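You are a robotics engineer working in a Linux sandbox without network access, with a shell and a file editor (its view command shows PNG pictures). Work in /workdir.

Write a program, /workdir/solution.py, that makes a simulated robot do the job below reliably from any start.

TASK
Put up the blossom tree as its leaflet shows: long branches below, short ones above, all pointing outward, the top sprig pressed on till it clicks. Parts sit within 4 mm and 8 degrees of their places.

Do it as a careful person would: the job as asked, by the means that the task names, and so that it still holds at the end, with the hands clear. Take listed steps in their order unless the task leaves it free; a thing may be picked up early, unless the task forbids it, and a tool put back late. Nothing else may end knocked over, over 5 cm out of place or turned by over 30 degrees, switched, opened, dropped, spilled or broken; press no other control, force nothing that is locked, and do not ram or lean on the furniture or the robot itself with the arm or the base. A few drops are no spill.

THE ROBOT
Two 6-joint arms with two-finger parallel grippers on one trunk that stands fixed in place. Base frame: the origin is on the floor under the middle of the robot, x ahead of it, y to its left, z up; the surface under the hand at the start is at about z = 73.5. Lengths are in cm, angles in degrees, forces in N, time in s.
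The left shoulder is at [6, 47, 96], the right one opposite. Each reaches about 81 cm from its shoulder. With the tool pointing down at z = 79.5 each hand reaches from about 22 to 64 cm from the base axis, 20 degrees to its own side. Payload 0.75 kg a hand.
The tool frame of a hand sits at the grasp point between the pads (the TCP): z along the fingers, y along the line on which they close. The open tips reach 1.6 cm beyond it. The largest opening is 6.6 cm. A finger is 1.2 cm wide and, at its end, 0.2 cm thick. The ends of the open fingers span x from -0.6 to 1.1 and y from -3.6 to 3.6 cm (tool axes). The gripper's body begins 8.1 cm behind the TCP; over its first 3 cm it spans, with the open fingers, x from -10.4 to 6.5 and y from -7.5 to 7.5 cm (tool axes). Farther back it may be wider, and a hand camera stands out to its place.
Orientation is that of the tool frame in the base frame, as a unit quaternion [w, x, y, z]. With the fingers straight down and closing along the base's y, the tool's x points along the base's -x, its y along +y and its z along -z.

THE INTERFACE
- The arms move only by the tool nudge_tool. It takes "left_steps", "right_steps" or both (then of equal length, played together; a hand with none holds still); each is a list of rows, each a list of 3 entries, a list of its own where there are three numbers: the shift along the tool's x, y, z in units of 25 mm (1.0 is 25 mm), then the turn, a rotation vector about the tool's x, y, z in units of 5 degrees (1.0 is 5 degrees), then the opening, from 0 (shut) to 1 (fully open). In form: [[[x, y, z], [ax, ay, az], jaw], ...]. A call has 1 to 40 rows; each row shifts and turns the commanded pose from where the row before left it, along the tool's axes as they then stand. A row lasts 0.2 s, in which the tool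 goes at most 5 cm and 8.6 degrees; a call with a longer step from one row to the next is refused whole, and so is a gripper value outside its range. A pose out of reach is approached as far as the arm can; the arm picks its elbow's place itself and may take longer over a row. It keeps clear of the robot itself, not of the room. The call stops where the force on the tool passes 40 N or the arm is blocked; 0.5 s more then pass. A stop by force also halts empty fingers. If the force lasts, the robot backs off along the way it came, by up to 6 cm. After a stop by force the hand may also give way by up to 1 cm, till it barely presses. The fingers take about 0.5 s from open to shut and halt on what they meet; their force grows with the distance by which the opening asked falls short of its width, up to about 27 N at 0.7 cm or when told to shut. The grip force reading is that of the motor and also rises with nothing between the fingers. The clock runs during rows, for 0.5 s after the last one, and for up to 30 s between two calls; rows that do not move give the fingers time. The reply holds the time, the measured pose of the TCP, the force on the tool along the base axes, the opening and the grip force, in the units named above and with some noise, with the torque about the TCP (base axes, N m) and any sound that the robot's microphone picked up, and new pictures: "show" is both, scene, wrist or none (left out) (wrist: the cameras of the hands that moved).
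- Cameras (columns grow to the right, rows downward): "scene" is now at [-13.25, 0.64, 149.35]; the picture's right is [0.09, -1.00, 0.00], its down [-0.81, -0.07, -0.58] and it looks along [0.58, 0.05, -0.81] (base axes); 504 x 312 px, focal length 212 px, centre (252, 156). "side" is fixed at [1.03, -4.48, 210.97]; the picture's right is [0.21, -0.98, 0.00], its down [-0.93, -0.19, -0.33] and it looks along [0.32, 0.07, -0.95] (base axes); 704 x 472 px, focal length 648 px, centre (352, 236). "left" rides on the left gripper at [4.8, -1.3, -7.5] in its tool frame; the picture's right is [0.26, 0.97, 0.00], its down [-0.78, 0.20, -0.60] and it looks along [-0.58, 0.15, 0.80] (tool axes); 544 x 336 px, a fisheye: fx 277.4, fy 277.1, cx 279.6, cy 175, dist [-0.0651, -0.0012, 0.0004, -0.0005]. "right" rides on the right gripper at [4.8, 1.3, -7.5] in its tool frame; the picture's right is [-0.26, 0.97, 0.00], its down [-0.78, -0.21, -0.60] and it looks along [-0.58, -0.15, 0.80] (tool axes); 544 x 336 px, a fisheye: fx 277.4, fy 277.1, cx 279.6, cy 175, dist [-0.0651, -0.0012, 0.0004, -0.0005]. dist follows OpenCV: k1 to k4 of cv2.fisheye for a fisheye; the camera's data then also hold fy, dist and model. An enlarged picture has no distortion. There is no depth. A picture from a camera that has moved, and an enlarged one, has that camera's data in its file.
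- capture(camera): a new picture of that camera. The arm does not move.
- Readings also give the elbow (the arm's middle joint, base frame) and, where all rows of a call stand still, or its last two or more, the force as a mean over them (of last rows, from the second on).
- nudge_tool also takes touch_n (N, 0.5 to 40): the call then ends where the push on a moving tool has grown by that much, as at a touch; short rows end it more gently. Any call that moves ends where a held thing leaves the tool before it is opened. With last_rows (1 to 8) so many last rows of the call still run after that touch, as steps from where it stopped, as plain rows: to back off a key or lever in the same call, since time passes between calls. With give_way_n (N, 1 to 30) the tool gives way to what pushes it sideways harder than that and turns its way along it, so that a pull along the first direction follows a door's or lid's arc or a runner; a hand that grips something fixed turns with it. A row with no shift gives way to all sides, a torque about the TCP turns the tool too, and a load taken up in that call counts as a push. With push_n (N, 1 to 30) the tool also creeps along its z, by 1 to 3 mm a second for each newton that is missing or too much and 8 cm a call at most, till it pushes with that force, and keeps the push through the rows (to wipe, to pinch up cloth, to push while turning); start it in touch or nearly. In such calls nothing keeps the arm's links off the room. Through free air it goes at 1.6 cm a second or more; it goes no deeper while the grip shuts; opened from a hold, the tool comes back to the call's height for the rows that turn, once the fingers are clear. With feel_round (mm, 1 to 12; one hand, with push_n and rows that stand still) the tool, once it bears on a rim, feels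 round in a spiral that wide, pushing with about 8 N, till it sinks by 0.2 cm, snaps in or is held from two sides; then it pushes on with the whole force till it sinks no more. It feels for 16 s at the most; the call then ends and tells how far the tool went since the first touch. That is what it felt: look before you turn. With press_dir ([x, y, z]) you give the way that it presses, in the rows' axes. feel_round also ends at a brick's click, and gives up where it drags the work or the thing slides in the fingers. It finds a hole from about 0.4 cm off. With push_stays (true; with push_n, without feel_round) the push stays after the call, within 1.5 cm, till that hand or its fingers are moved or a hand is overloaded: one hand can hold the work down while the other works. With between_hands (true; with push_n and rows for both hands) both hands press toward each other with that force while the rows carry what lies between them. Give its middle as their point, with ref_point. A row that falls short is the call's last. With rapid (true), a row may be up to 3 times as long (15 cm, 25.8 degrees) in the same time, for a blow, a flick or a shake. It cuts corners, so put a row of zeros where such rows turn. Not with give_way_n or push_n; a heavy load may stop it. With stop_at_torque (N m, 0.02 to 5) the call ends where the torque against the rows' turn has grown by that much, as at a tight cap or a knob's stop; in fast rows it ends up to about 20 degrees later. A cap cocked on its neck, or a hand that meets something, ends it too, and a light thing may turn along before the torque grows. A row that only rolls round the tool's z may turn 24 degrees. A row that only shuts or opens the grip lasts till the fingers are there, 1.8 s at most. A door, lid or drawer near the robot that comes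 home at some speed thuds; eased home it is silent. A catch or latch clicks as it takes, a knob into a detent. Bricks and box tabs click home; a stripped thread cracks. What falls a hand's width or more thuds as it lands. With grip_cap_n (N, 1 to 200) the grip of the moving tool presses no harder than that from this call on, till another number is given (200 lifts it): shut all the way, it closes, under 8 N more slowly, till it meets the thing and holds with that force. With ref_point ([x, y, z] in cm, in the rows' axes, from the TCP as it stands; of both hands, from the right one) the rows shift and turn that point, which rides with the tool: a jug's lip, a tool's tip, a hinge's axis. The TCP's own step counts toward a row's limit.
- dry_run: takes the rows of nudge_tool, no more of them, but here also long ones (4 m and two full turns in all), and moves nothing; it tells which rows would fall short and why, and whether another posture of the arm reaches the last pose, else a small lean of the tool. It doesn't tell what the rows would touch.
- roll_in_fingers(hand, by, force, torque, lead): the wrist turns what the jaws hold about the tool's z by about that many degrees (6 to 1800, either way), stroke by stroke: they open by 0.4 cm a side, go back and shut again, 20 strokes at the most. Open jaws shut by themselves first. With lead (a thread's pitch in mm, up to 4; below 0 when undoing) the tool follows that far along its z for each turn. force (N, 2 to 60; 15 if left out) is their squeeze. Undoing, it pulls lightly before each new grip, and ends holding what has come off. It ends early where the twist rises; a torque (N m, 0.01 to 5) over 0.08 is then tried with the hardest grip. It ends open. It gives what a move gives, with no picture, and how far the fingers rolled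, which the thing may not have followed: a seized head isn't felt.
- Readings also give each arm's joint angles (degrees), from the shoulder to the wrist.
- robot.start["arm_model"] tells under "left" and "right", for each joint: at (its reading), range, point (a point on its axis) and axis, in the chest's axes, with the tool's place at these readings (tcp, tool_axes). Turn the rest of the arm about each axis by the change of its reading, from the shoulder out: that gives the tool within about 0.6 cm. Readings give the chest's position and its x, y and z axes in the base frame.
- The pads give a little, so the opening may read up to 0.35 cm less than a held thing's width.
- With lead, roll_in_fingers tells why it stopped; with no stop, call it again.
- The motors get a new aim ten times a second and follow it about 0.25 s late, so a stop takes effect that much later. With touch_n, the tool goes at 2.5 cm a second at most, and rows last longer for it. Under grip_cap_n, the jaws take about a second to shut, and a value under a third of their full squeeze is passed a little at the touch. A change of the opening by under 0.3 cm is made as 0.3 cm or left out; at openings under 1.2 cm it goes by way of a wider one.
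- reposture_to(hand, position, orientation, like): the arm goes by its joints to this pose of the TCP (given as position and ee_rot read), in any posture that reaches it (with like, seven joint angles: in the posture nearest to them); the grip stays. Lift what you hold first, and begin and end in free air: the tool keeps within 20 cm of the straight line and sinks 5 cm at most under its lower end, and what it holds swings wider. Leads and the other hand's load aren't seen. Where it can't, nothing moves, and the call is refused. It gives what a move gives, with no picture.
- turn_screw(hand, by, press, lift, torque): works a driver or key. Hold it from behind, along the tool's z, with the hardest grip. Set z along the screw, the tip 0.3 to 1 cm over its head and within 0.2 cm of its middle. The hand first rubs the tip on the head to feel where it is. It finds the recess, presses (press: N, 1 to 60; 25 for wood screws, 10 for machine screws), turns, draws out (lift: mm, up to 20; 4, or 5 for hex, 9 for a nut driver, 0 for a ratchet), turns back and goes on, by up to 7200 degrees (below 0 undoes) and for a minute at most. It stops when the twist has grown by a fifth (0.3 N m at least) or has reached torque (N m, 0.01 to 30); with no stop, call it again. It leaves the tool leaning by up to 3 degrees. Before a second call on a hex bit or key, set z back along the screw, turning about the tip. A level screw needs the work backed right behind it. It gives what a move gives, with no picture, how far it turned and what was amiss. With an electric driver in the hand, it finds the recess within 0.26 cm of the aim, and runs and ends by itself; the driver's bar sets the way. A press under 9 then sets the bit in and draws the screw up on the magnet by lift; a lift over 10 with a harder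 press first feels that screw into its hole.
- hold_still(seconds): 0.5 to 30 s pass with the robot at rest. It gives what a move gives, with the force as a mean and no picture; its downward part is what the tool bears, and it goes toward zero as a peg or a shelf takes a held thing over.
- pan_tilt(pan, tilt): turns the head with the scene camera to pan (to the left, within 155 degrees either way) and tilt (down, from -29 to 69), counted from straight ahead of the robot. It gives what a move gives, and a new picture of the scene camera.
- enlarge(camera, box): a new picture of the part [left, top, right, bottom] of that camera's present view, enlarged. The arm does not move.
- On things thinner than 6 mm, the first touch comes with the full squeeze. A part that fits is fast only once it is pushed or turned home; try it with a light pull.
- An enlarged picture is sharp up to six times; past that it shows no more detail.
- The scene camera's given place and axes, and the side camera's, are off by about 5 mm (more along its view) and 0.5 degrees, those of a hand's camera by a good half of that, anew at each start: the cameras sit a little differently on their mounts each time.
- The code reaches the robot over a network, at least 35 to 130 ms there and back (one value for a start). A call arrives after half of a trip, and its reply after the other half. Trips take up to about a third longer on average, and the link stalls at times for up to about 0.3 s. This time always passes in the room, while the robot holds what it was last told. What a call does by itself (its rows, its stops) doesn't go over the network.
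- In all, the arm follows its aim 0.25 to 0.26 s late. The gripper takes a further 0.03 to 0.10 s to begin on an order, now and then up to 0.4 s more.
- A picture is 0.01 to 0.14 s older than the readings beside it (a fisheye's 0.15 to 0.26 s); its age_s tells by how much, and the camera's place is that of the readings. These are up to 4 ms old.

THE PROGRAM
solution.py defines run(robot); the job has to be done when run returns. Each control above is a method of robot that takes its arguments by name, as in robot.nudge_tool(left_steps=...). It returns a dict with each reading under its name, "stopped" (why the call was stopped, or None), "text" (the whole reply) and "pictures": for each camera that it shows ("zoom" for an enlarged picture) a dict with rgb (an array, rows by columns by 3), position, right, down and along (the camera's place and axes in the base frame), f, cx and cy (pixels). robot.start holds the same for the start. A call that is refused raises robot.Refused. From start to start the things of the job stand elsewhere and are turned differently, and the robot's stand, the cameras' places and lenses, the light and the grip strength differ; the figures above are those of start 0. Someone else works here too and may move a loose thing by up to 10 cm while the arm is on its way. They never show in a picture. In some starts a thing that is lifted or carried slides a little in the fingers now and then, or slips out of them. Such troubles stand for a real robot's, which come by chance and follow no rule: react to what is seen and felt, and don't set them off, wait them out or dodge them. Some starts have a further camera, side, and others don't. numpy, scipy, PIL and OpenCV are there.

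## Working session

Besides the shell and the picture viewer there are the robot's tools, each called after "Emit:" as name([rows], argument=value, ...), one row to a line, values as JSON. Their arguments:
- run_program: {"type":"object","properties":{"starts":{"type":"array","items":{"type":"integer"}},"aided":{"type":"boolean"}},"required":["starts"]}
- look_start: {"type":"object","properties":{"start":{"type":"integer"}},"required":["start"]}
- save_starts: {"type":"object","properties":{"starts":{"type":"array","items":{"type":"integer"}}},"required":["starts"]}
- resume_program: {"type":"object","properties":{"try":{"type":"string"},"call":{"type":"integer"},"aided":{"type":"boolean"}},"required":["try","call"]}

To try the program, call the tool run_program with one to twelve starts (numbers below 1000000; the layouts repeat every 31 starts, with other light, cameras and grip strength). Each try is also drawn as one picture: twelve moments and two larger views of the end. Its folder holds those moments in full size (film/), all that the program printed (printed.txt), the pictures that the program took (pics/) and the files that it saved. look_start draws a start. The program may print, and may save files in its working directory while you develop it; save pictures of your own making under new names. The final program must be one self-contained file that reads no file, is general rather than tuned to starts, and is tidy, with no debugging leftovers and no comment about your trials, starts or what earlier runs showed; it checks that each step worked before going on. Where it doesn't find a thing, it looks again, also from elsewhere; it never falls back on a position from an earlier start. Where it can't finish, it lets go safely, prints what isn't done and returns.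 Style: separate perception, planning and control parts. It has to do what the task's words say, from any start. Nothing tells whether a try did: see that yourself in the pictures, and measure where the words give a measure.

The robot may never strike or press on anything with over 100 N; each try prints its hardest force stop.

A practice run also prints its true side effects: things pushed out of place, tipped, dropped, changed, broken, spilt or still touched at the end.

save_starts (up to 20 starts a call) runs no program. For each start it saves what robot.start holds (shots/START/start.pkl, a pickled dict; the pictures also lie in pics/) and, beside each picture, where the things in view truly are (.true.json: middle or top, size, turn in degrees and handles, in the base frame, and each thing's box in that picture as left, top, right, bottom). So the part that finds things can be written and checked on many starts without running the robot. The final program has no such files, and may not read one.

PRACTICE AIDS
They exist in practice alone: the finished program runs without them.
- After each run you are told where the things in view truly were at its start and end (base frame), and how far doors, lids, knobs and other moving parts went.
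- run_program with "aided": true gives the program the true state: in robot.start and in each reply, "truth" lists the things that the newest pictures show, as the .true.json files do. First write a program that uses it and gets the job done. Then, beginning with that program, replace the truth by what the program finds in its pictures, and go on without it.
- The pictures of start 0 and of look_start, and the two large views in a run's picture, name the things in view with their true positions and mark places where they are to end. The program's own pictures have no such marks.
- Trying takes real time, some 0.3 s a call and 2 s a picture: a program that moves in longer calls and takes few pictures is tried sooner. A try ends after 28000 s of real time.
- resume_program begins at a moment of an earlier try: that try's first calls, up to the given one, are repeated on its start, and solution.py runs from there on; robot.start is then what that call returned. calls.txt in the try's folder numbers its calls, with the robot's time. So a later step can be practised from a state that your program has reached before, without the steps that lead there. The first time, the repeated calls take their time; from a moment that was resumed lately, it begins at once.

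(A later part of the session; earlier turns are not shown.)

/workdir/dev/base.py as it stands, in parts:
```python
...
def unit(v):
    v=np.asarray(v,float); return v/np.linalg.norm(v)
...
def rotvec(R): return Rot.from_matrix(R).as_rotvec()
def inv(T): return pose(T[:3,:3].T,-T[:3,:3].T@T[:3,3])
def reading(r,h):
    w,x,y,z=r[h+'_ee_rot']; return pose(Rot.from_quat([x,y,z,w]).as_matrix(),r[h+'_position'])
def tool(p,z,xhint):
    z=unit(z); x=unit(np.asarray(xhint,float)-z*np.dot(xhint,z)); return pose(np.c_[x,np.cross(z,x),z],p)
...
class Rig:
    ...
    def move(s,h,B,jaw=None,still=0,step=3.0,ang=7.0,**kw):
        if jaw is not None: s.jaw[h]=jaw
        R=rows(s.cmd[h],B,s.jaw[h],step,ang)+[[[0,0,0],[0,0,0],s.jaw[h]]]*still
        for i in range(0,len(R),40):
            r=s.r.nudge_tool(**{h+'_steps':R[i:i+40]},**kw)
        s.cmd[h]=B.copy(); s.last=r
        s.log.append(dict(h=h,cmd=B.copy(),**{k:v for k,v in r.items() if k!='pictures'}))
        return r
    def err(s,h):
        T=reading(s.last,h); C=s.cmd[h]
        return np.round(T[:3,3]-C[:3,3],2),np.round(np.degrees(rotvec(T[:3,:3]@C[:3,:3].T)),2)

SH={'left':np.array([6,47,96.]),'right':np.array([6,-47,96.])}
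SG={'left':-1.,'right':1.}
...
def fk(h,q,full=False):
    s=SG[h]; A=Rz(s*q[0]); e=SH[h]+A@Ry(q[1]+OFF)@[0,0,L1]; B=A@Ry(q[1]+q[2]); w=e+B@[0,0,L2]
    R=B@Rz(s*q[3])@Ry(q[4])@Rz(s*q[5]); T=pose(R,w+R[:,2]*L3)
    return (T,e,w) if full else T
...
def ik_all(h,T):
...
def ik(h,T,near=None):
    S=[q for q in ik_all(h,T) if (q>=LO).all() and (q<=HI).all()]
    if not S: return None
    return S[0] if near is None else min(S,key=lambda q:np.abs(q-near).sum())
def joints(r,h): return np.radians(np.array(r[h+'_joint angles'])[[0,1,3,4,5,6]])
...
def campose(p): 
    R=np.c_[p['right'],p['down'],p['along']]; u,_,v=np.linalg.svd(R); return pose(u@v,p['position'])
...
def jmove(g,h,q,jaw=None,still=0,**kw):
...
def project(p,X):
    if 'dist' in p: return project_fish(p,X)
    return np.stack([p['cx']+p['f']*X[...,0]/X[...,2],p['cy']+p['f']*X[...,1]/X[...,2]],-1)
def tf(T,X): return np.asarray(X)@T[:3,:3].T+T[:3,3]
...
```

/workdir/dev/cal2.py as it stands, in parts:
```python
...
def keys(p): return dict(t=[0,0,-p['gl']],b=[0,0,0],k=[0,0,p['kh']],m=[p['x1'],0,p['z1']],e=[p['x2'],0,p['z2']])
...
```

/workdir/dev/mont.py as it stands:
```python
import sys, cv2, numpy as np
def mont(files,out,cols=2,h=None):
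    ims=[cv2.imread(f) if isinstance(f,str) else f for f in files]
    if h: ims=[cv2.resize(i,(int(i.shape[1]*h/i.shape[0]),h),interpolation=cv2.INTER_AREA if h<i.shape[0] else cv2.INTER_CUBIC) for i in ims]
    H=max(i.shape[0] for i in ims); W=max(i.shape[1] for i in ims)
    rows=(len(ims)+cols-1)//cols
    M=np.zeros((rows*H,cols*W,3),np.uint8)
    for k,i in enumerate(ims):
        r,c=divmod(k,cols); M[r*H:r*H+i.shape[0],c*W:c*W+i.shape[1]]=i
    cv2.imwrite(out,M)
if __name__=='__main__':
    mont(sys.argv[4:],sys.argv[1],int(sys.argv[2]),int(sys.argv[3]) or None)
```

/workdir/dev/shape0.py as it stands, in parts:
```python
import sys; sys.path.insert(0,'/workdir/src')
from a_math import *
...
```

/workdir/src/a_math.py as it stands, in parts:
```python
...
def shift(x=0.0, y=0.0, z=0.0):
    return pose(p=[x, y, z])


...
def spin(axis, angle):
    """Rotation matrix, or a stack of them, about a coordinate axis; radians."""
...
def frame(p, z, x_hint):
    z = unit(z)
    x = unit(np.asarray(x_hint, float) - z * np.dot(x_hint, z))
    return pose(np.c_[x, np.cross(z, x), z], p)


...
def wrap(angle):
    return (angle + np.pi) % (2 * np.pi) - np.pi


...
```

View /tmp/m.png

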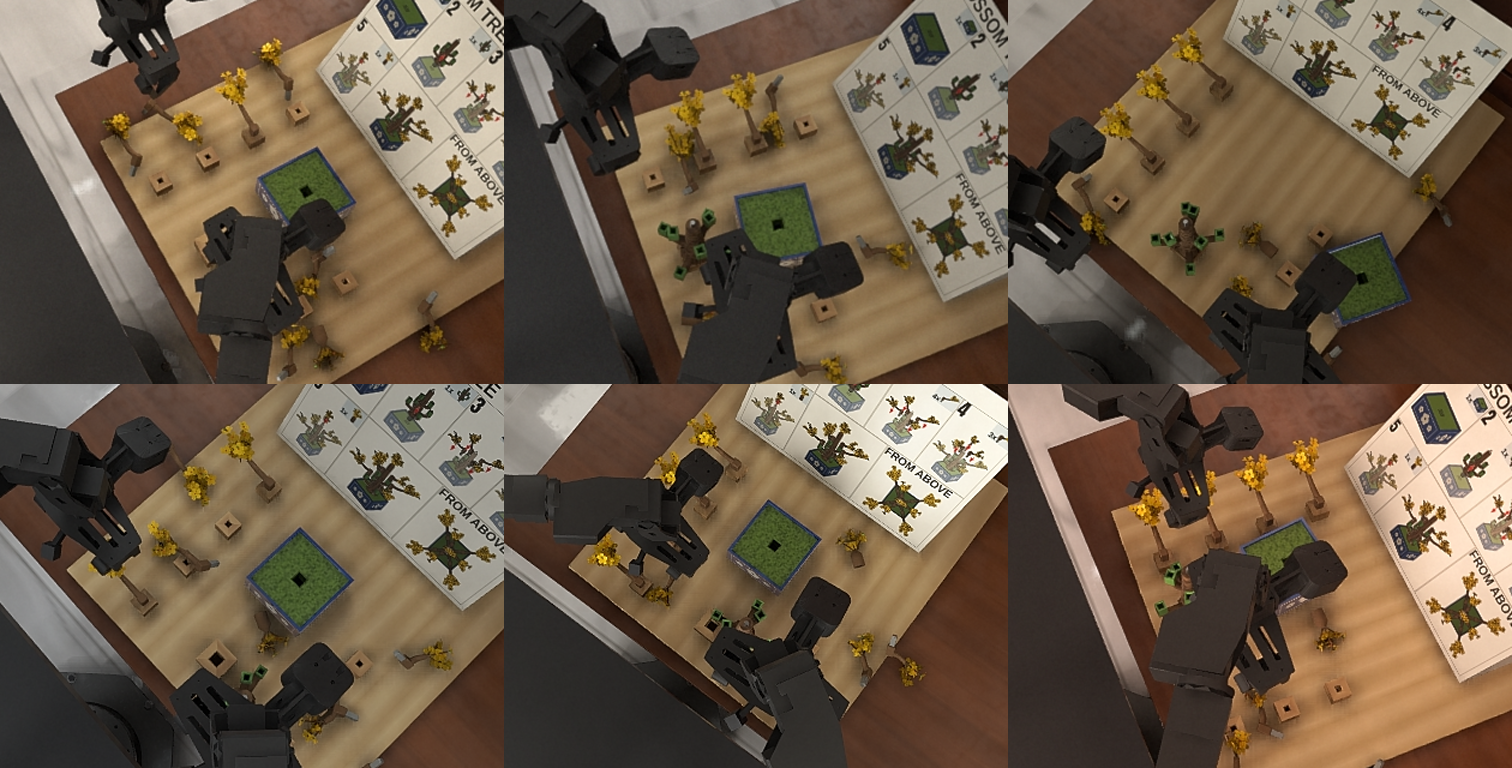

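```bash
cd /workdir; cat > solution.py <<'E'
import sys,os; sys.path.insert(0,'/workdir/dev')
import numpy as np, pickle, time
from base import *
def run(robot):
    g=Rig(robot); t0=time.time(); print('wall',time.strftime('%H:%M:%S'))
    side=robot.start['pictures'].get('side')
    p=np.array([42,0,100.])
    def both(zl,xl,zr,xr,gap,jaw):
        TL=tool(p-unit(zl)*(1.6+4),zl,xl); TR=tool(p-unit(zr)*(1.6+4),zr,xr)
        for h,T in (('left',TL),('right',TR)):
            T2=T.copy(); T2[:3,3]-=T[:3,2]*8
            jmove(g,h,ik(h,T2,joints(g.last,h)),jaw)
        g.move('left',tool(p-unit(zl)*1.6,zl,xl),jaw,still=2)
        g.move('right',TR,jaw,still=2)
        r=robot.dry_run(right_steps=[[[0,0,0.1],[0,0,0],jaw]]*36)
        print('DRY',r['text'][:400])
        B=tool(p-unit(zr)*(1.6+gap),zr,xr)
        r=g.move('right',B,jaw,still=3,step=.5)
        print(r['stopped'],g.err('right'),g.err('left'),r['right_ft_force'],r['left_ft_force'])
        if side:
            uv=project(side,tf(inv(campose(side)),p)); w=45
            robot.enlarge(camera='side',box=[int(uv[0]-w*1.4),int(uv[1]-w),int(uv[0]+w*1.4),int(uv[1]+w)])
        g.move('right',TR,jaw); g.move('left',TL,jaw)
    for h in SH: jmove(g,h,ik(h,tool([35,-SG[h]*25,105],[0,0,-1],[-1,0,0])))
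    both([.3,-1,-.3],[0,0,1],[.3,1,-.3],[0,0,1],0.8,.25)
    both([.3,-1,-.3],[0,0,1],[.3,1,-.3],[1,0,0],-0.8,.5)
    print({k:v for k,v in g.last.items() if k not in('pictures','text')})
    pickle.dump(g.log,open('log.pkl','wb'))
    print('wall',time.strftime('%H:%M:%S'),time.time()-t0, g.last['time_s'], os.cpu_count(), os.getpid())
E
python3 - <<'E'
import json,glob
for s in range(20):
    t={}
    for f in glob.glob(f'/workdir/shots/{s}/pics/*.true.json'):
        for x in json.load(open(f))['things']: t[(x['name'],tuple(x['centre']))]=x
    o=''
    for (n,c),x in sorted(t.items()):
        o+=f" {n.split()[0][0] if 'board' not in n and 'pot' not in n and 'trunk' not in n else n.split()[-1][:2].upper()}({c[0]:.0f},{c[1]:.0f},{c[2]:.1f}|{x['yaw']:.0f},{x['tilt']})"
    print(s,o)
E
```

```text
0  BO(62,4,75.4|-89,0) PO(54,0,77.1|177,0) l(37,28,75.5|93,49) l(41,13,75.9|-7,28) l(51,21,75.9|-64,55) l(60,22,77.1|-81,137) s(38,-11,76.8|83,51) s(44,-21,76.4|-63,127) s(63,-24,75.9|-51,133) t(55,12,75.5|83,92) TR(39,3,82.9|-89,0)
1  BO(61,-2,75.4|-92,0) PO(54,-4,77.1|-107,0) l(36,19,78.8|88,2) l(45,19,78.8|88,2) l(55,18,78.8|88,2) l(64,18,78.8|88,2) s(38,-26,75.5|97,38) s(54,-19,76.3|-93,52) s(64,-22,76.4|143,127) t(43,-12,75.5|-108,92) TR(35,-12,79.8|-85,54)
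2  BO(60,2,75.4|-90,0) PO(54,2,77.1|-90,0) l(32,27,75.5|105,50) l(42,26,75.4|-69,28) l(53,22,78.8|90,2) l(64,27,75.5|89,33) s(38,-18,76.4|77,127) s(49,-10,76.4|-117,127) s(60,-26,75.9|-84,133) t(44,-21,75.5|-12,92) TR(40,-4,82.7|-148,0)
3  BO(57,3,75.4|-92,0) PO(47,2,77.1|-12,0) l(38,20,77.1|96,137) l(42,24,78.8|88,2) l(51,23,78.8|88,2) l(56,21,77.1|-99,137) s(44,-28,75.5|-137,127) s(44,-19,76.4|2,127) s(62,-7,76.4|-3,127) t(31,-6,75.5|63,92) TR(34,4,82.9|-92,0)
4  PO(57,-33,77.1|-120,0) l(37,8,75.4|-99,58) l(50,12,78.8|91,2) l(59,12,78.8|91,2) l(68,12,78.8|91,2) s(41,-20,75.8|41,44) s(42,-40,75.5|-114,127) s(76,-34,76.0|105,121) t(51,-16,75.5|180,92) TR(43,-8,82.9|-89,0)
5  BO(60,-9,75.4|-89,0) PO(54,-9,77.1|-89,0) l(34,11,78.8|91,2) l(44,8,76.5|87,56) l(54,17,75.4|-100,28) l(62,11,78.8|91,2) s(41,-39,75.9|-108,133) s(42,-28,75.9|-157,90) s(61,-30,76.4|-6,127) t(46,-12,75.5|-23,92) TR(35,-16,82.7|148,0)
6  b(75,-2,87.7|-92,0) BO(55,-2,75.4|-92,0) PO(49,-2,77.1|-92,0) l(30,19,78.8|88,2) l(39,19,78.8|88,2) l(48,18,78.8|88,2) l(57,18,78.8|88,2) s(32,9,76.4|-148,127) s(42,-25,76.4|70,127) s(47,-32,75.9|-76,133) t(58,-13,75.5|139,92) TR(33,-6,82.7|-128,0)
7  BO(56,-4,75.4|-93,0) PO(49,2,77.1|-176,0) l(32,18,78.8|87,2) l(41,17,78.8|87,2) l(50,16,78.8|87,2) l(60,16,78.8|87,2) s(29,-22,77.2|84,36) s(36,-17,76.0|44,87) s(47,-36,75.5|-69,127) t(50,-10,75.5|-3,92) TR(32,2,82.7|138,0)
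8  BO(58,2,75.4|-88,0) PO(49,2,77.1|136,0) l(32,21,78.8|92,2) l(41,21,78.8|92,2) l(50,22,78.8|92,2) l(65,8,76.0|-111,53) s(35,-24,75.5|133,38) s(36,-19,76.4|13,127) s(46,-15,76.2|143,106) t(59,-18,75.5|12,92) TR(34,1,82.9|-88,0)
9  b(75,1,87.7|-87,0) BO(55,-0,75.4|-87,0) PO(52,5,77.1|95,0) l(29,18,78.8|93,2) l(38,19,78.8|93,2) l(47,19,78.8|93,2) l(58,24,75.6|98,51) s(37,-33,75.5|-39,127) s(57,-12,76.4|44,127) s(60,-24,76.4|59,127) t(40,-11,75.5|-9,92) TR(32,-2,82.9|-87,0)
10  BO(56,-1,75.4|-90,0) PO(55,5,77.1|-98,0) l(34,7,76.0|-42,53) l(40,30,75.4|-98,28) l(49,19,78.8|90,2) l(58,19,78.8|90,2) s(37,-30,75.3|-160,105) s(46,-16,77.0|-17,34) s(46,-31,75.5|3,127) t(54,-11,75.5|-116,92) TR(31,-9,82.7|86,0)
11  BO(60,-10,75.4|-90,0) PO(54,-10,77.1|-90,0) l(35,10,78.8|90,2) l(44,10,78.8|90,2) l(53,10,78.8|90,2) l(62,10,77.0|-96,17) s(33,-29,76.4|-161,127) s(38,-24,76.4|-16,127) s(57,-31,76.4|49,127) t(64,-27,75.5|3,92) TR(37,-4,82.7|-67,0)
12  b(76,-6,87.7|-90,0) BO(56,-6,75.4|-90,0) PO(48,1,77.1|91,0) l(34,33,75.1|-149,53) l(40,14,78.8|90,2) l(49,14,78.8|90,2) l(58,14,78.8|90,2) s(44,-13,76.4|13,127) s(50,-20,76.0|-46,87) s(52,-40,75.1|-55,87) t(62,-17,75.5|93,92) TR(33,-0,82.7|69,0)
13  BO(60,-2,75.4|-88,0) PO(60,-7,77.1|-3,0) l(33,20,75.4|-119,28) l(42,26,75.3|69,42) l(54,7,75.9|97,55) l(64,25,75.8|125,78) s(37,-25,76.4|86,127) s(44,-21,78.7|-88,1) s(52,-20,78.7|-88,1) t(38,5,75.5|92,92) TR(41,-6,82.7|-159,0)
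14  BO(56,3,75.4|-92,0) PO(51,6,77.1|75,0) l(31,22,76.5|77,56) l(40,24,78.8|88,2) l(50,23,78.8|88,2) l(61,30,75.4|41,56) s(34,-19,76.4|125,127) s(39,8,76.4|115,127) s(50,-36,75.0|17,90) t(52,-15,75.5|-37,92) TR(34,-3,82.7|-8,0)
15  BO(60,-1,75.4|-90,0) PO(54,-1,77.1|-90,0) l(34,19,78.8|90,2) l(44,19,78.8|90,2) l(53,19,78.8|90,2) l(67,33,75.1|-56,53) s(31,-0,75.9|131,85) s(41,-34,75.5|100,127) s(50,-33,74.9|168,44) t(60,-13,75.5|79,92) TR(41,-6,82.7|-4,0)
16  BO(61,-4,75.4|-92,0) PO(61,-15,77.1|-23,0) l(36,17,78.8|88,2) l(46,21,75.6|103,51) l(54,16,78.8|88,2) l(55,28,75.1|-36,53) s(33,-30,76.3|-29,141) s(37,1,76.4|38,127) s(53,2,76.4|86,127) t(51,-32,75.2|-26,104) TR(40,-10,82.7|11,0)
17  BO(60,-2,75.4|-88,0) PO(54,-4,77.1|-105,0) l(33,25,75.3|77,42) l(36,7,76.0|169,53) l(47,26,75.3|103,42) l(61,18,78.8|92,2) s(42,-34,75.5|-9,127) s(52,-27,75.9|-117,89) s(53,-22,76.0|147,87) t(47,8,75.5|-99,92) TR(36,-8,82.7|-13,0)
18  BO(55,-5,75.4|-89,0) PO(50,-7,77.1|30,0) l(29,7,76.6|-88,55) l(38,15,78.8|91,2) l(48,15,78.8|91,2) l(60,23,75.4|180,58) s(28,-13,76.4|-158,127) s(30,-34,75.5|59,38) s(49,-30,76.4|-127,127) t(42,-28,75.5|-23,92) TR(32,-5,82.9|-89,0)
19  BO(62,-8,75.4|-88,0) PO(64,-15,77.1|75,0) l(36,18,75.4|116,58) l(43,19,75.4|44,57) l(55,12,78.8|92,2) l(64,12,78.8|92,2) s(36,-29,76.0|128,87) s(50,-30,76.4|108,127) s(58,-34,76.3|-100,125) t(48,-19,75.5|-148,92) TR(53,2,78.8|-65,99)
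```

Emit:
run_program(starts=[2,3,4])

```text
start 2: the program ran to its end; ended at 32 s after 20 calls; force stops 0; side effects: none; picture: runs/006_start2/film.png
truly, at the start (base frame, cm): blue glazed pot middle [53.9, 2.0, 77.1], turned -90.0 degrees; tree trunk middle [40.3, -4.2, 82.7], turned -148.0 degrees; long branch middle [32.2, 27.3, 75.5], turned 105.0 degrees; long branch middle [42.2, 25.7, 75.4], turned -69.0 degrees; long branch middle [52.9, 22.0, 78.8], turned 90.0 degrees; long branch middle [63.6, 26.9, 75.5], turned 89.0 degrees; short branch middle [38.2, -17.9, 76.4], turned 77.0 degrees; short branch middle [60.5, -26.1, 75.9], turned -84.0 degrees; short branch middle [48.6, -10.3, 76.4], turned -117.0 degrees; top sprig middle [43.7, -20.7, 75.5], turned -12.0 degrees; blossom tree work board middle [59.9, 2.0, 75.4], turned -90.0 degrees
truly, at the end (base frame, cm): blue glazed pot middle [53.9, 2.0, 77.1], turned -90.0 degrees; tree trunk middle [40.3, -4.2, 82.7], turned -148.0 degrees; long branch middle [32.2, 27.3, 75.5], turned 105.0 degrees; long branch middle [42.2, 25.7, 75.4], turned -69.0 degrees; long branch middle [52.9, 22.0, 78.8], turned 90.0 degrees; long branch middle [63.6, 26.9, 75.5], turned 89.0 degrees; short branch middle [38.2, -17.9, 76.4], turned 77.0 degrees; short branch middle [60.5, -26.1, 75.9], turned -84.0 degrees; short branch middle [48.6, -10.3, 76.4], turned -117.0 degrees; top sprig middle [43.7, -20.7, 75.5], turned -12.0 degrees; blossom tree work board middle [59.9, 2.0, 75.4], turned -90.0 degrees; blossom tree leaflet middle [79.8, 1.9, 87.7], turned -90.0 degrees
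wall 12:34:31
DRY every row is in reach
None (array([ 0.06, -0.27,  0.12]), array([0.02, 0.1 , 0.08])) (array([0.1 , 0.27, 0.04]), array([0.09, 0.19, 0.16])) [-3.1, -4.7, 1.0] [-2.2, 4.5, 1.2]
DRY every row is in reach
None (array([ 0.05, -0.29, -0.04]), array([-0.19,  0.2 , -0.28])) (array([ 0.14,  0.36, -0.07]), array([0.23, 0.08, 0.27])) [-3.6, -4.6, 1.2] [-2.8, 4.3, 1.4]
{'stopped': None, 'time_s': 31.7, 'left_position': [40.63, 4.93, 101.04], 'left_ee_rot': [0.355, 0.642, -0.479, 0.481], 'left_ft_force': [4.4, -5.7, -2.1], 'left_ft_torque': [0.05, -0.08, 0.07], 'left_grip_width': 3.28, 'left_gripper_force': 0.2, 'left_joint angles': [39.2, 13.6, 0.0, 111.0, 112.2, 35.4, 52.3], 'left_elbow': [16.0, 38.9, 123.71], 'right_position': [40.44, -4.84, 101.07], 'right_ee_rot': [-0.59, 0.796, -0.088, 0.108], 'right_ft_force': [4.7, 5.1, -1.3], 'right_ft_torque': [-0.01, 0.05, -0.13], 'right_grip_width': 3.28, 'right_gripper_force': 0.1, 'right_joint angles': [39.4, 13.5, 0.0, 111.2, 112.6, 35.4, 138.1], 'right_elbow': [15.92, -38.89, 123.8], "left joints allow a turn about the tool's z of": [230.0, -120.0], 'chest position': [-0.01, 0.02, 96.0], 'chest axes': [[1.0, 0.0, 0.0], [0.0, 1.0, 0.0], [0.0, 0.0, 1.0]], 'head pan, tilt': [12.0, 42.6]}
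wall 12:34:49 18.908116102218628 31.7 2 1646

start 3: the program ran to its end; ended at 32 s after 20 calls; force stops 0; side effects: none; picture: runs/006_start3/film.png
truly, at the start (base frame, cm): blue glazed pot middle [47.0, 2.4, 77.1], turned -12.0 degrees; tree trunk middle [33.6, 4.0, 82.9], turned -92.0 degrees; long branch middle [37.7, 19.9, 77.1], turned 96.0 degrees; long branch middle [41.5, 23.6, 78.8], turned 88.0 degrees; long branch middle [50.7, 23.3, 78.8], turned 88.0 degrees; long branch middle [55.8, 21.2, 77.1], turned -99.0 degrees; short branch middle [43.6, -27.8, 75.5], turned -137.0 degrees; short branch middle [62.0, -7.1, 76.4], turned -3.0 degrees; short branch middle [44.2, -19.3, 76.4], turned 2.0 degrees; top sprig middle [31.0, -6.0, 75.5], turned 63.0 degrees; blossom tree work board middle [57.1, 3.1, 75.4], turned -92.0 degrees
truly, at the end (base frame, cm): blue glazed pot middle [47.0, 2.4, 77.1], turned -12.0 degrees; tree trunk middle [33.6, 4.0, 82.9], turned -92.0 degrees; long branch middle [37.7, 19.9, 77.1], turned 96.0 degrees; long branch middle [41.5, 23.6, 78.8], turned 88.0 degrees; long branch middle [50.7, 23.3, 78.8], turned 88.0 degrees; long branch middle [55.8, 21.2, 77.1], turned -99.0 degrees; short branch middle [43.6, -27.8, 75.5], turned -137.0 degrees; short branch middle [62.0, -7.1, 76.4], turned -3.0 degrees; short branch middle [44.2, -19.3, 76.4], turned 2.0 degrees; top sprig middle [31.0, -6.0, 75.5], turned 63.0 degrees; blossom tree work board middle [57.1, 3.1, 75.4], turned -92.0 degrees; blossom tree leaflet middle [76.9, 2.3, 87.7], turned -92.0 degrees
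wall 12:34:29
DRY every row is in reach
None (array([ 0.06, -0.27,  0.09]), array([-0.08,  0.31, -0.19])) (array([ 0.06,  0.27, -0.03]), array([0.02, 0.76, 0.25])) [-3.1, -4.0, 2.0] [-3.7, 4.0, 0.8]
DRY every row is in reach
None (array([ 0.12, -0.22,  0.13]), array([-0.15, -0.24, -0.45])) (array([ 0.2 ,  0.24, -0.17]), array([0.14, 0.24, 0.34])) [-3.9, -4.1, 0.8] [-2.8, 2.9, 1.6]
{'stopped': None, 'time_s': 32.5, 'left_position': [40.67, 4.86, 100.93], 'left_ee_rot': [0.359, 0.644, -0.475, 0.48], 'left_ft_force': [4.7, -4.4, -1.8], 'left_ft_torque': [0.01, 0.0, 0.13], 'left_grip_width': 3.29, 'left_gripper_force': 0.1, 'left_joint angles': [39.2, 13.9, 0.0, 110.9, 112.6, 35.6, 52.5], 'left_elbow': [16.09, 38.81, 123.71], 'right_position': [40.73, -4.91, 101.01], 'right_ee_rot': [-0.587, 0.797, -0.085, 0.112], 'right_ft_force': [4.5, 5.4, -2.4], 'right_ft_torque': [-0.07, -0.05, -0.07], 'right_grip_width': 3.27, 'right_gripper_force': 0.0, 'right_joint angles': [39.2, 13.8, 0.0, 110.8, 112.0, 35.3, 138.0], 'right_elbow': [16.0, -38.81, 123.7], "left joints allow a turn about the tool's z of": [230.0, -120.0], 'chest position': [0.0, 0.0, 96.0], 'chest axes': [[1.0, 0.0, 0.0], [0.0, 1.0, 0.0], [0.0, 0.0, 1.0]], 'head pan, tilt': [10.6, 49.2]}
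wall 12:34:48 19.320556163787842 32.5 2 1638

start 4: the program ran to its end; ended at 33 s after 20 calls; force stops 0; side effects: none; picture: runs/006_start4/film.png
truly, at the start (base frame, cm): blue glazed pot middle [56.6, -32.9, 77.1], turned -120.0 degrees; tree trunk middle [43.1, -8.2, 82.9], turned -89.0 degrees; long branch middle [37.1, 8.0, 75.4], turned -99.0 degrees; long branch middle [50.0, 11.8, 78.8], turned 91.0 degrees; long branch middle [59.2, 12.0, 78.8], turned 91.0 degrees; long branch middle [68.4, 12.1, 78.8], turned 91.0 degrees; short branch middle [41.3, -20.3, 75.8], turned 41.0 degrees; short branch middle [42.0, -39.6, 75.5], turned -114.0 degrees; short branch middle [76.1, -33.9, 76.0], turned 105.0 degrees; top sprig middle [51.2, -16.2, 75.5], turned 180.0 degrees
truly, at the end (base frame, cm): blue glazed pot middle [56.6, -32.9, 77.1], turned -120.0 degrees; tree trunk middle [43.1, -8.2, 82.9], turned -89.0 degrees; long branch middle [37.1, 8.0, 75.4], turned -99.0 degrees; long branch middle [50.0, 11.8, 78.8], turned 91.0 degrees; long branch middle [59.2, 12.0, 78.8], turned 91.0 degrees; long branch middle [68.4, 12.1, 78.8], turned 91.0 degrees; short branch middle [41.3, -20.3, 75.8], turned 41.0 degrees; short branch middle [42.0, -39.6, 75.5], turned -114.0 degrees; short branch middle [76.1, -33.9, 76.0], turned 105.0 degrees; top sprig middle [51.2, -16.2, 75.5], turned 180.0 degrees; blossom tree work board middle [66.6, -7.9, 75.4], turned -89.0 degrees
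wall 12:34:31
DRY every row is in reach
None (array([ 0.14, -0.37, -0.15]), array([-0.81,  0.14, -0.5 ])) (array([0.02, 0.47, 0.17]), array([-0.32,  0.3 ,  0.25])) [-4.8, -4.9, 0.5] [-4.1, 3.2, 1.2]
DRY every row is in reach
None (array([ 0.1 , -0.22, -0.36]), array([-0.7 ,  0.02, -0.34])) (array([-0.08,  0.2 ,  0.05]), array([-0.07,  0.11,  0.22])) [-4.1, -5.1, 1.4] [-3.3, 4.4, 0.9]
{'stopped': None, 'time_s': 32.9, 'left_position': [40.51, 4.75, 101.06], 'left_ee_rot': [0.359, 0.643, -0.477, 0.48], 'left_ft_force': [5.4, -5.5, -2.3], 'left_ft_torque': [0.03, -0.03, 0.12], 'left_grip_width': 3.3, 'left_gripper_force': 0.1, 'left_joint angles': [39.4, 13.8, 0.0, 110.9, 112.7, 35.5, 52.4], 'left_elbow': [16.01, 38.79, 123.7], 'right_position': [40.68, -4.72, 100.86], 'right_ee_rot': [-0.585, 0.799, -0.082, 0.113], 'right_ft_force': [5.1, 5.5, -3.5], 'right_ft_torque': [-0.02, -0.03, -0.09], 'right_grip_width': 3.31, 'right_gripper_force': 0.0, 'right_joint angles': [39.4, 14.0, 0.0, 110.5, 111.9, 35.0, 137.9], 'right_elbow': [16.11, -38.71, 123.7], "left joints allow a turn about the tool's z of": [220.0, -120.0], 'chest position': [-0.0, 0.01, 96.02], 'chest axes': [[1.0, 0.0, 0.0], [0.0, 1.0, 0.0], [0.0, 0.0, 1.0]], 'head pan, tilt': [-2.3, 42.2]}
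wall 12:34:50 19.550019025802612 32.9 2 1654
```

```bash
cd /workdir; ls runs/006_start2/pics runs/006_start3/pics runs/006_start4/pics| tr '\n' ' '; python3 dev/mont.py /tmp/m.png 2 330 runs/006_start2/pics/*zoom*.png runs/006_start4/pics/*zoom*.png; free -m
```

```text
runs/006_start2/pics: 000_left.json 000_left.png 000_right.json 000_right.png 000_scene.json 000_scene.png 000_side.json 000_side.png 011_zoom.json 011_zoom.png 022_zoom.json 022_zoom.png  runs/006_start3/pics: 000_left.json 000_left.png 000_right.json 000_right.png 000_scene.json 000_scene.png 000_side.json 000_side.png 011_zoom.json 011_zoom.png 023_zoom.json 023_zoom.png  runs/006_start4/pics: 000_left.json 000_left.png 000_right.json 000_right.png 000_scene.json 000_scene.png 000_side.json 000_side.png 011_zoom.json 011_zoom.png 022_zoom.json 022_zoom.png                total        used        free      shared  buff/cache   available
Mem:            3984         282        3719          13         200        3701
Swap:              0           0           0
```

View /tmp/m.png

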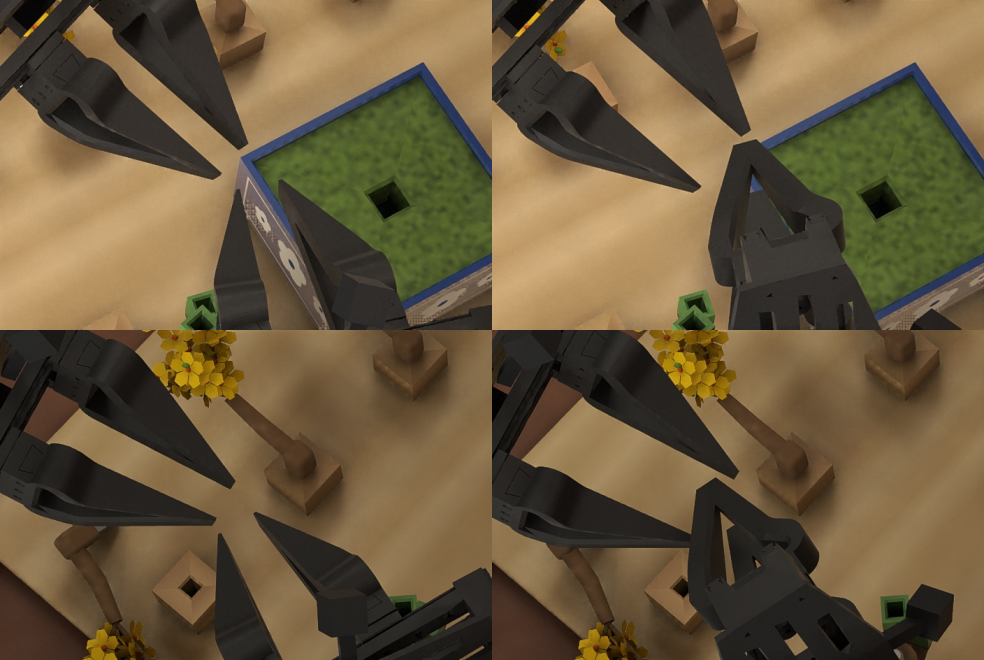

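```bash
cd /workdir; python3 - <<'E'
import sys,glob,pickle; sys.path.insert(0,'dev')
from base import *
np.set_printoptions(precision=3,suppress=True,linewidth=150)
def jac(h,q):
    T=fk(h,q); J=np.zeros((6,6))
    for j in range(6):
        d=q.copy(); d[j]+=1e-5; U=fk(h,d); J[:3,j]=(U[:3,3]-T[:3,3])/1e-5/100; J[3:,j]=rotvec(U[:3,:3]@T[:3,:3].T)/1e-5
    return J
for f in sorted(glob.glob('runs/*/log.pkl')):
    L=pickle.load(open(f,'rb')); D=[];Tq=[];E=[];Q=[]
    for r in L:
        if 'h' not in r or 'cmd' not in r: continue
        h=r['h']; q=joints(r,h); S=ik_all(h,r['cmd'])
        if not S or abs(q[4])<.3: continue
        qc=min(S,key=lambda x:np.abs(x-q).sum()); qp=min(ik_all(h,reading(r,h)),key=lambda x:np.abs(x-q).sum())
        if np.abs(qc-q).max()>.1: continue
        D.append(qc-qp); E.append(qp-q); Tq.append(jac(h,q).T@np.r_[r[h+'_ft_force'],r[h+'_ft_torque']]);Q.append(q)
    D=np.array(D);Tq=np.array(Tq);E=np.degrees(E)
    if len(D)<8: continue
    print(f,len(D),'pose-vs-joint sd',E.std(0),E.mean(0))
    o=[]
    for j in range(6):
        A=np.c_[D[:,j],np.ones(len(D))]; x=np.linalg.lstsq(A,Tq[:,j],rcond=None)[0]; o.append([x[0],x[1],(A@x-Tq[:,j]).std(),np.degrees(D[:,j].std()),np.degrees(D[:,j].mean())])
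    print(np.array(o).T)
E
cat runs/006_start2/pics/011_zoom.json; cat runs/006_start2/pics/000_left.json; grep -n "def \|kp\|class" /dev/null; python3 - <<'E'
import pickle
s=pickle.load(open('/workdir/shots/2/start.pkl','rb')); print(s.keys()); print(s['pictures']['left']['position'],s['pictures']['left']['right'],s['pictures']['left'].keys()); print(s['pictures']['scene']['position'],s['pictures']['scene']['along'])
E
```

```text
runs/003_start0/log.pkl 95 pose-vs-joint sd [0.038 0.048 0.062 0.045 0.062 0.056] [ 0.028 -0.114  0.08  -0.038 -0.02   0.032]
[[ -39.787    5.559 -184.554  -20.178  145.283  -13.115]
 [   0.028    0.145    0.529   -0.057    0.783    0.033]
 [   0.239    0.602    0.923    0.147    0.936    0.029]
 [   0.217    0.444    0.416    0.051    0.138    0.24 ]
 [   0.048   -0.289    0.151   -0.177   -0.311    0.113]]
runs/004_start0/log.pkl 135 pose-vs-joint sd [0.038 0.052 0.087 0.085 0.092 0.095] [ 0.    -0.12   0.109  0.016 -0.007  0.039]
[[  -9.369  -26.304 -132.736   -8.162  -27.442   -4.303]
 [   0.065    0.217    0.086   -0.034    0.115    0.005]
 [   0.45     0.762    1.362    0.159    1.215    0.056]
 [   0.283    0.684    0.407    0.401    0.278    0.412]
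 [  -0.008   -0.248   -0.112   -0.183   -0.142   -0.035]]
runs/005_start1/log.pkl 15 pose-vs-joint sd [0.038 0.033 0.052 0.097 0.074 0.099] [ 0.029 -0.119  0.109 -0.021 -0.045  0.028]
[[-10.885 -92.033 -64.41  -12.057 -67.44   -2.784]
 [ -0.018   0.294   0.321  -0.024  -0.023   0.009]
 [  0.263   0.469   1.104   0.105   0.553   0.051]
 [  0.195   0.446   0.224   0.257   0.262   0.266]
 [  0.024  -0.01    0.177  -0.282  -0.297  -0.223]]
runs/006_start2/log.pkl 16 pose-vs-joint sd [0.033 0.027 0.061 0.118 0.071 0.117] [-0.029 -0.092  0.116 -0.082  0.03   0.133]
[[  47.982 -100.893  -93.407  -15.75   -26.081   -4.532]
 [  -0.101   -0.339    0.055    0.085   -0.336   -0.013]
 [   0.332    0.481    0.585    0.193    0.619    0.051]
 [   0.295    0.558    0.506    0.38     0.376    0.365]
 [   0.003   -0.332    0.224    0.176   -0.047   -0.176]]
runs/006_start3/log.pkl 16 pose-vs-joint sd [0.049 0.042 0.058 0.145 0.076 0.135] [-0.034 -0.122  0.125 -0.066  0.046  0.066]
[[ 47.356 -90.181 -69.906 -12.829   1.947  -1.677]
 [  0.004  -0.377   0.028   0.027  -0.231  -0.018]
 [  0.374   0.529   0.667   0.214   0.592   0.073]
 [  0.261   0.608   0.502   0.445   0.362   0.559]
 [ -0.005  -0.384   0.246   0.022   0.044  -0.147]]
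runs/006_start4/log.pkl 16 pose-vs-joint sd [0.037 0.053 0.043 0.121 0.1   0.105] [-0.028 -0.119  0.126 -0.073  0.023  0.119]
[[ 70.053 -87.681 -89.147 -10.82   12.901  -2.145]
 [ -0.11   -0.094   0.174   0.038  -0.148  -0.007]
 [  0.311   0.596   0.736   0.223   0.686   0.052]
 [  0.239   0.624   0.599   0.476   0.391   0.418]
 [  0.015  -0.281   0.064   0.116   0.104  -0.005]]
{"position": [19.32, -25.81, 176.32], "right": [0.8701, -0.4929, 0.0], "down": [-0.46, -0.812, -0.3593], "along": [0.1771, 0.3126, -0.9332], "f": 2800.9, "cx": 121.2, "cy": 372.4, "age_s": 0.091}{"position": [31.71, 19.25, 111.96], "right": [-0.2544, 0.9669, 0.0199], "down": [0.7856, 0.1947, 0.5874], "along": [0.564, 0.165, -0.8091], "f": 277.4, "cx": 279.6, "cy": 175.0, "fy": 277.1, "dist": [-0.0651, -0.0012, 0.0004, -0.0005], "model": "fisheye", "age_s": 0.195}dict_keys(['stopped', 'text', 'time_s', 'left_position', 'left_ee_rot', 'left_ft_force', 'left_ft_torque', 'left_grip_width', 'left_gripper_force', 'left_joint angles', 'left_elbow', 'right_position', 'right_ee_rot', 'right_ft_force', 'right_ft_torque', 'right_grip_width', 'right_gripper_force', 'right_joint angles', 'right_elbow', 'chest position', 'chest axes', 'head pan, tilt', 'pictures', 'arm_model'])
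[ 31.71  19.25 111.96] [-0.2544  0.9669  0.0199] dict_keys(['position', 'right', 'down', 'along', 'f', 'cx', 'cy', 'fy', 'dist', 'model', 'age_s', 'rgb'])
[-12.31   1.77 151.01] [ 0.7198  0.1532 -0.6771]
```

```bash
cd /workdir; cat > src/b_arm.py <<'E'
from a_math import *

HANDS = ("left", "right")
OTHER = {"left": "right", "right": "left"}
SIDE = {"left": 1.0, "right": -1.0}
SHOULDER = {hand: np.array([6.0, 47.0 * SIDE[hand], 96.0]) for hand in HANDS}
UPPER_ARM, FOREARM, WRIST_TO_TCP, KINK = np.hypot(30, 6), 30.0, 20.0, np.arctan2(6, 30)
JOINT_LOW = np.radians([-170, -99, 24, -169, -99, -169])
JOINT_HIGH = np.radians([170, 65, 165, 169, 120, 169])
FULL_OPENING = 6.6


def chain(hand, q):
    """Tool pose, joint axes and points on them, for one or many sets of joint angles."""
    q, s = np.asarray(q, float), -SIDE[hand]
    A = spin(2, s * q[..., 0])
    B = A @ spin(1, q[..., 1] + q[..., 2])
    C = B @ spin(2, s * q[..., 3])
    R = C @ spin(1, q[..., 4]) @ spin(2, s * q[..., 5])
    elbow = SHOULDER[hand] + UPPER_ARM * (A @ spin(1, q[..., 1] + KINK))[..., 2]
    wrist = elbow + FOREARM * B[..., 2]
    T = np.zeros(q.shape[:-1] + (4, 4))
    T[..., :3, :3], T[..., :3, 3], T[..., 3, 3] = R, wrist + WRIST_TO_TCP * R[..., 2], 1
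    shoulder = np.broadcast_to(SHOULDER[hand], elbow.shape)
    axes = np.stack([s * A[..., 2], A[..., 1], A[..., 1], s * B[..., 2], C[..., 1], s * R[..., 2]], -2)
    return T, axes, np.stack([shoulder, shoulder, elbow, wrist, wrist, wrist], -2)


def forward(hand, q):
    return chain(hand, q)[0]


def jacobian(hand, q, point):
    """Shift of a point that rides on the tool, and turn of the tool, for each joint."""
    _, axes, points = chain(hand, q)
    return np.c_[np.cross(axes, point - points), axes].T


def inverse(hand, T):
    """Both wrist postures (axis -2) for one or many tool poses; out of reach, the elbow is straight."""
    s = -SIDE[hand]
    w = T[..., :3, 3] - WRIST_TO_TCP * T[..., :3, 2] - SHOULDER[hand]
    heading = np.arctan2(w[..., 1], w[..., 0])
    bend = np.arccos(np.clip(((w * w).sum(-1) - UPPER_ARM ** 2 - FOREARM ** 2) / (2 * UPPER_ARM * FOREARM), -1, 1))
    lean = (np.arctan2(np.hypot(w[..., 0], w[..., 1]), w[..., 2])
            - np.arctan2(FOREARM * np.sin(bend), UPPER_ARM + FOREARM * np.cos(bend)))
    M = np.swapaxes(spin(2, heading) @ spin(1, lean + bend), -1, -2) @ T[..., :3, :3]
    q = np.stack([s * heading, lean - KINK, bend + KINK, s * np.arctan2(M[..., 1, 2], M[..., 0, 2]),
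                  np.arccos(np.clip(M[..., 2, 2], -1, 1)), s * np.arctan2(M[..., 2, 1], -M[..., 2, 0])], -1)
    return np.stack([q, wrap(q * [1, 1, 1, 1, -1, 1] + [0, 0, 0, np.pi, 0, np.pi])], -2)


def nearest_posture(hand, T, like):
    """The joint angles for tool poses T that lie nearest to the angles `like`."""
    like = np.asarray(like)[..., None, :]
    both = like + wrap(inverse(hand, T) - like)
    cost = np.abs(both - like).sum(-1)
    return np.where((cost[..., 0] <= cost[..., 1])[..., None], both[..., 0, :], both[..., 1, :])


def in_range(q):
    return ((q > JOINT_LOW) & (q < JOINT_HIGH)).all(-1)
E
cat > solution.py <<'E'
import sys,os; sys.path.insert(0,'/workdir/dev'); sys.path.insert(0,'/workdir/src')
import numpy as np, pickle, time
import base
from b_arm import *
def run(robot):
    np.set_printoptions(precision=2,suppress=True,linewidth=160)
    g=base.Rig(robot); L=[]
    def meas(h,like): return nearest_posture(h,base.reading(g.last,h),like)
    def sync(h,q):
        T=forward(h,q); x,y,z,w=Rotation.from_matrix(T[:3,:3]).as_quat(); d=np.degrees(q)
        r=robot.reposture_to(hand=h,position=T[:3,3].tolist(),orientation=[w,x,y,z],like=[d[0],d[1],0,*d[2:]]); g.cmd[h]=T; g.last=r; print('sync',r['time_s'],np.degrees(q-meas(h,q)))
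    rng=np.random.default_rng(1)
    for h in HANDS:
        q=inverse(h,frame([44,14*SIDE[h],100],[.5,-.5*SIDE[h],-.3],[0,0,1]))[0]; q=min(inverse(h,forward(h,q)),key=lambda x:abs(x[3]))
        sync(h,q)
    h='left'; q0=meas(h,base.joints(g.last,h)); q=q0.copy(); print(np.degrees(q))
    def go(q,tag,still=0):
        r=base.jmove(g,h,q,still=still); L.append((tag,r['time_s'],q.copy(),meas(h,q),r[h+'_ft_force'],r[h+'_ft_torque']))
    def wait(t,tag):
        r=robot.hold_still(seconds=t); g.last=r; L.append((tag,r['time_s'],q.copy(),meas(h,q),r[h+'_ft_force'],r[h+'_ft_torque']))
    for s in (1,-1):
        q=q+s*np.radians(4); go(q,'big')
        for t in (.5,1,2,4): wait(t,'wait')
        for k in range(12):
            q=q-s*np.radians(.2); go(q,'step')
        wait(2,'wait')
    for tag,t,c,m,F,M in L: print(tag,t,np.degrees(c-q0),np.degrees(m-q0),np.degrees(c-m))
    # contact: fingertip on the bare table to the right
    h='right'; n=len(L)
    for z,p in (([0.3,0,-1],[52,-58,73.5]),([.8,0,-.7],[66,-60,73.5])):
        T=frame(np.array(p)-unit(z)*1.6+[0,0,4],z,[1,0,1]); q=min(inverse(h,T),key=lambda x:abs(x[3])+abs(x[5]))
        up=nearest_posture(h,shift(z=22)@T,q); g.jaw[h]=0; go(up,'up'); go(q,'hover',2)
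        for d in np.arange(1,9.1,1):
            q=nearest_posture(h,shift(z=-d)@T,q); go(q,'press',2); r=g.last
            print(d,base.reading(r,h)[:3,3],np.degrees(q-L[-1][3]),r[h+'_ft_force'],r[h+'_ft_torque'],r['stopped'])
            if r[h+'_ft_force'][2]>24 or r['stopped']: break
        go(up,'up')
    pickle.dump(L,open('L.pkl','wb'))
E
```

```text
(no output)
```

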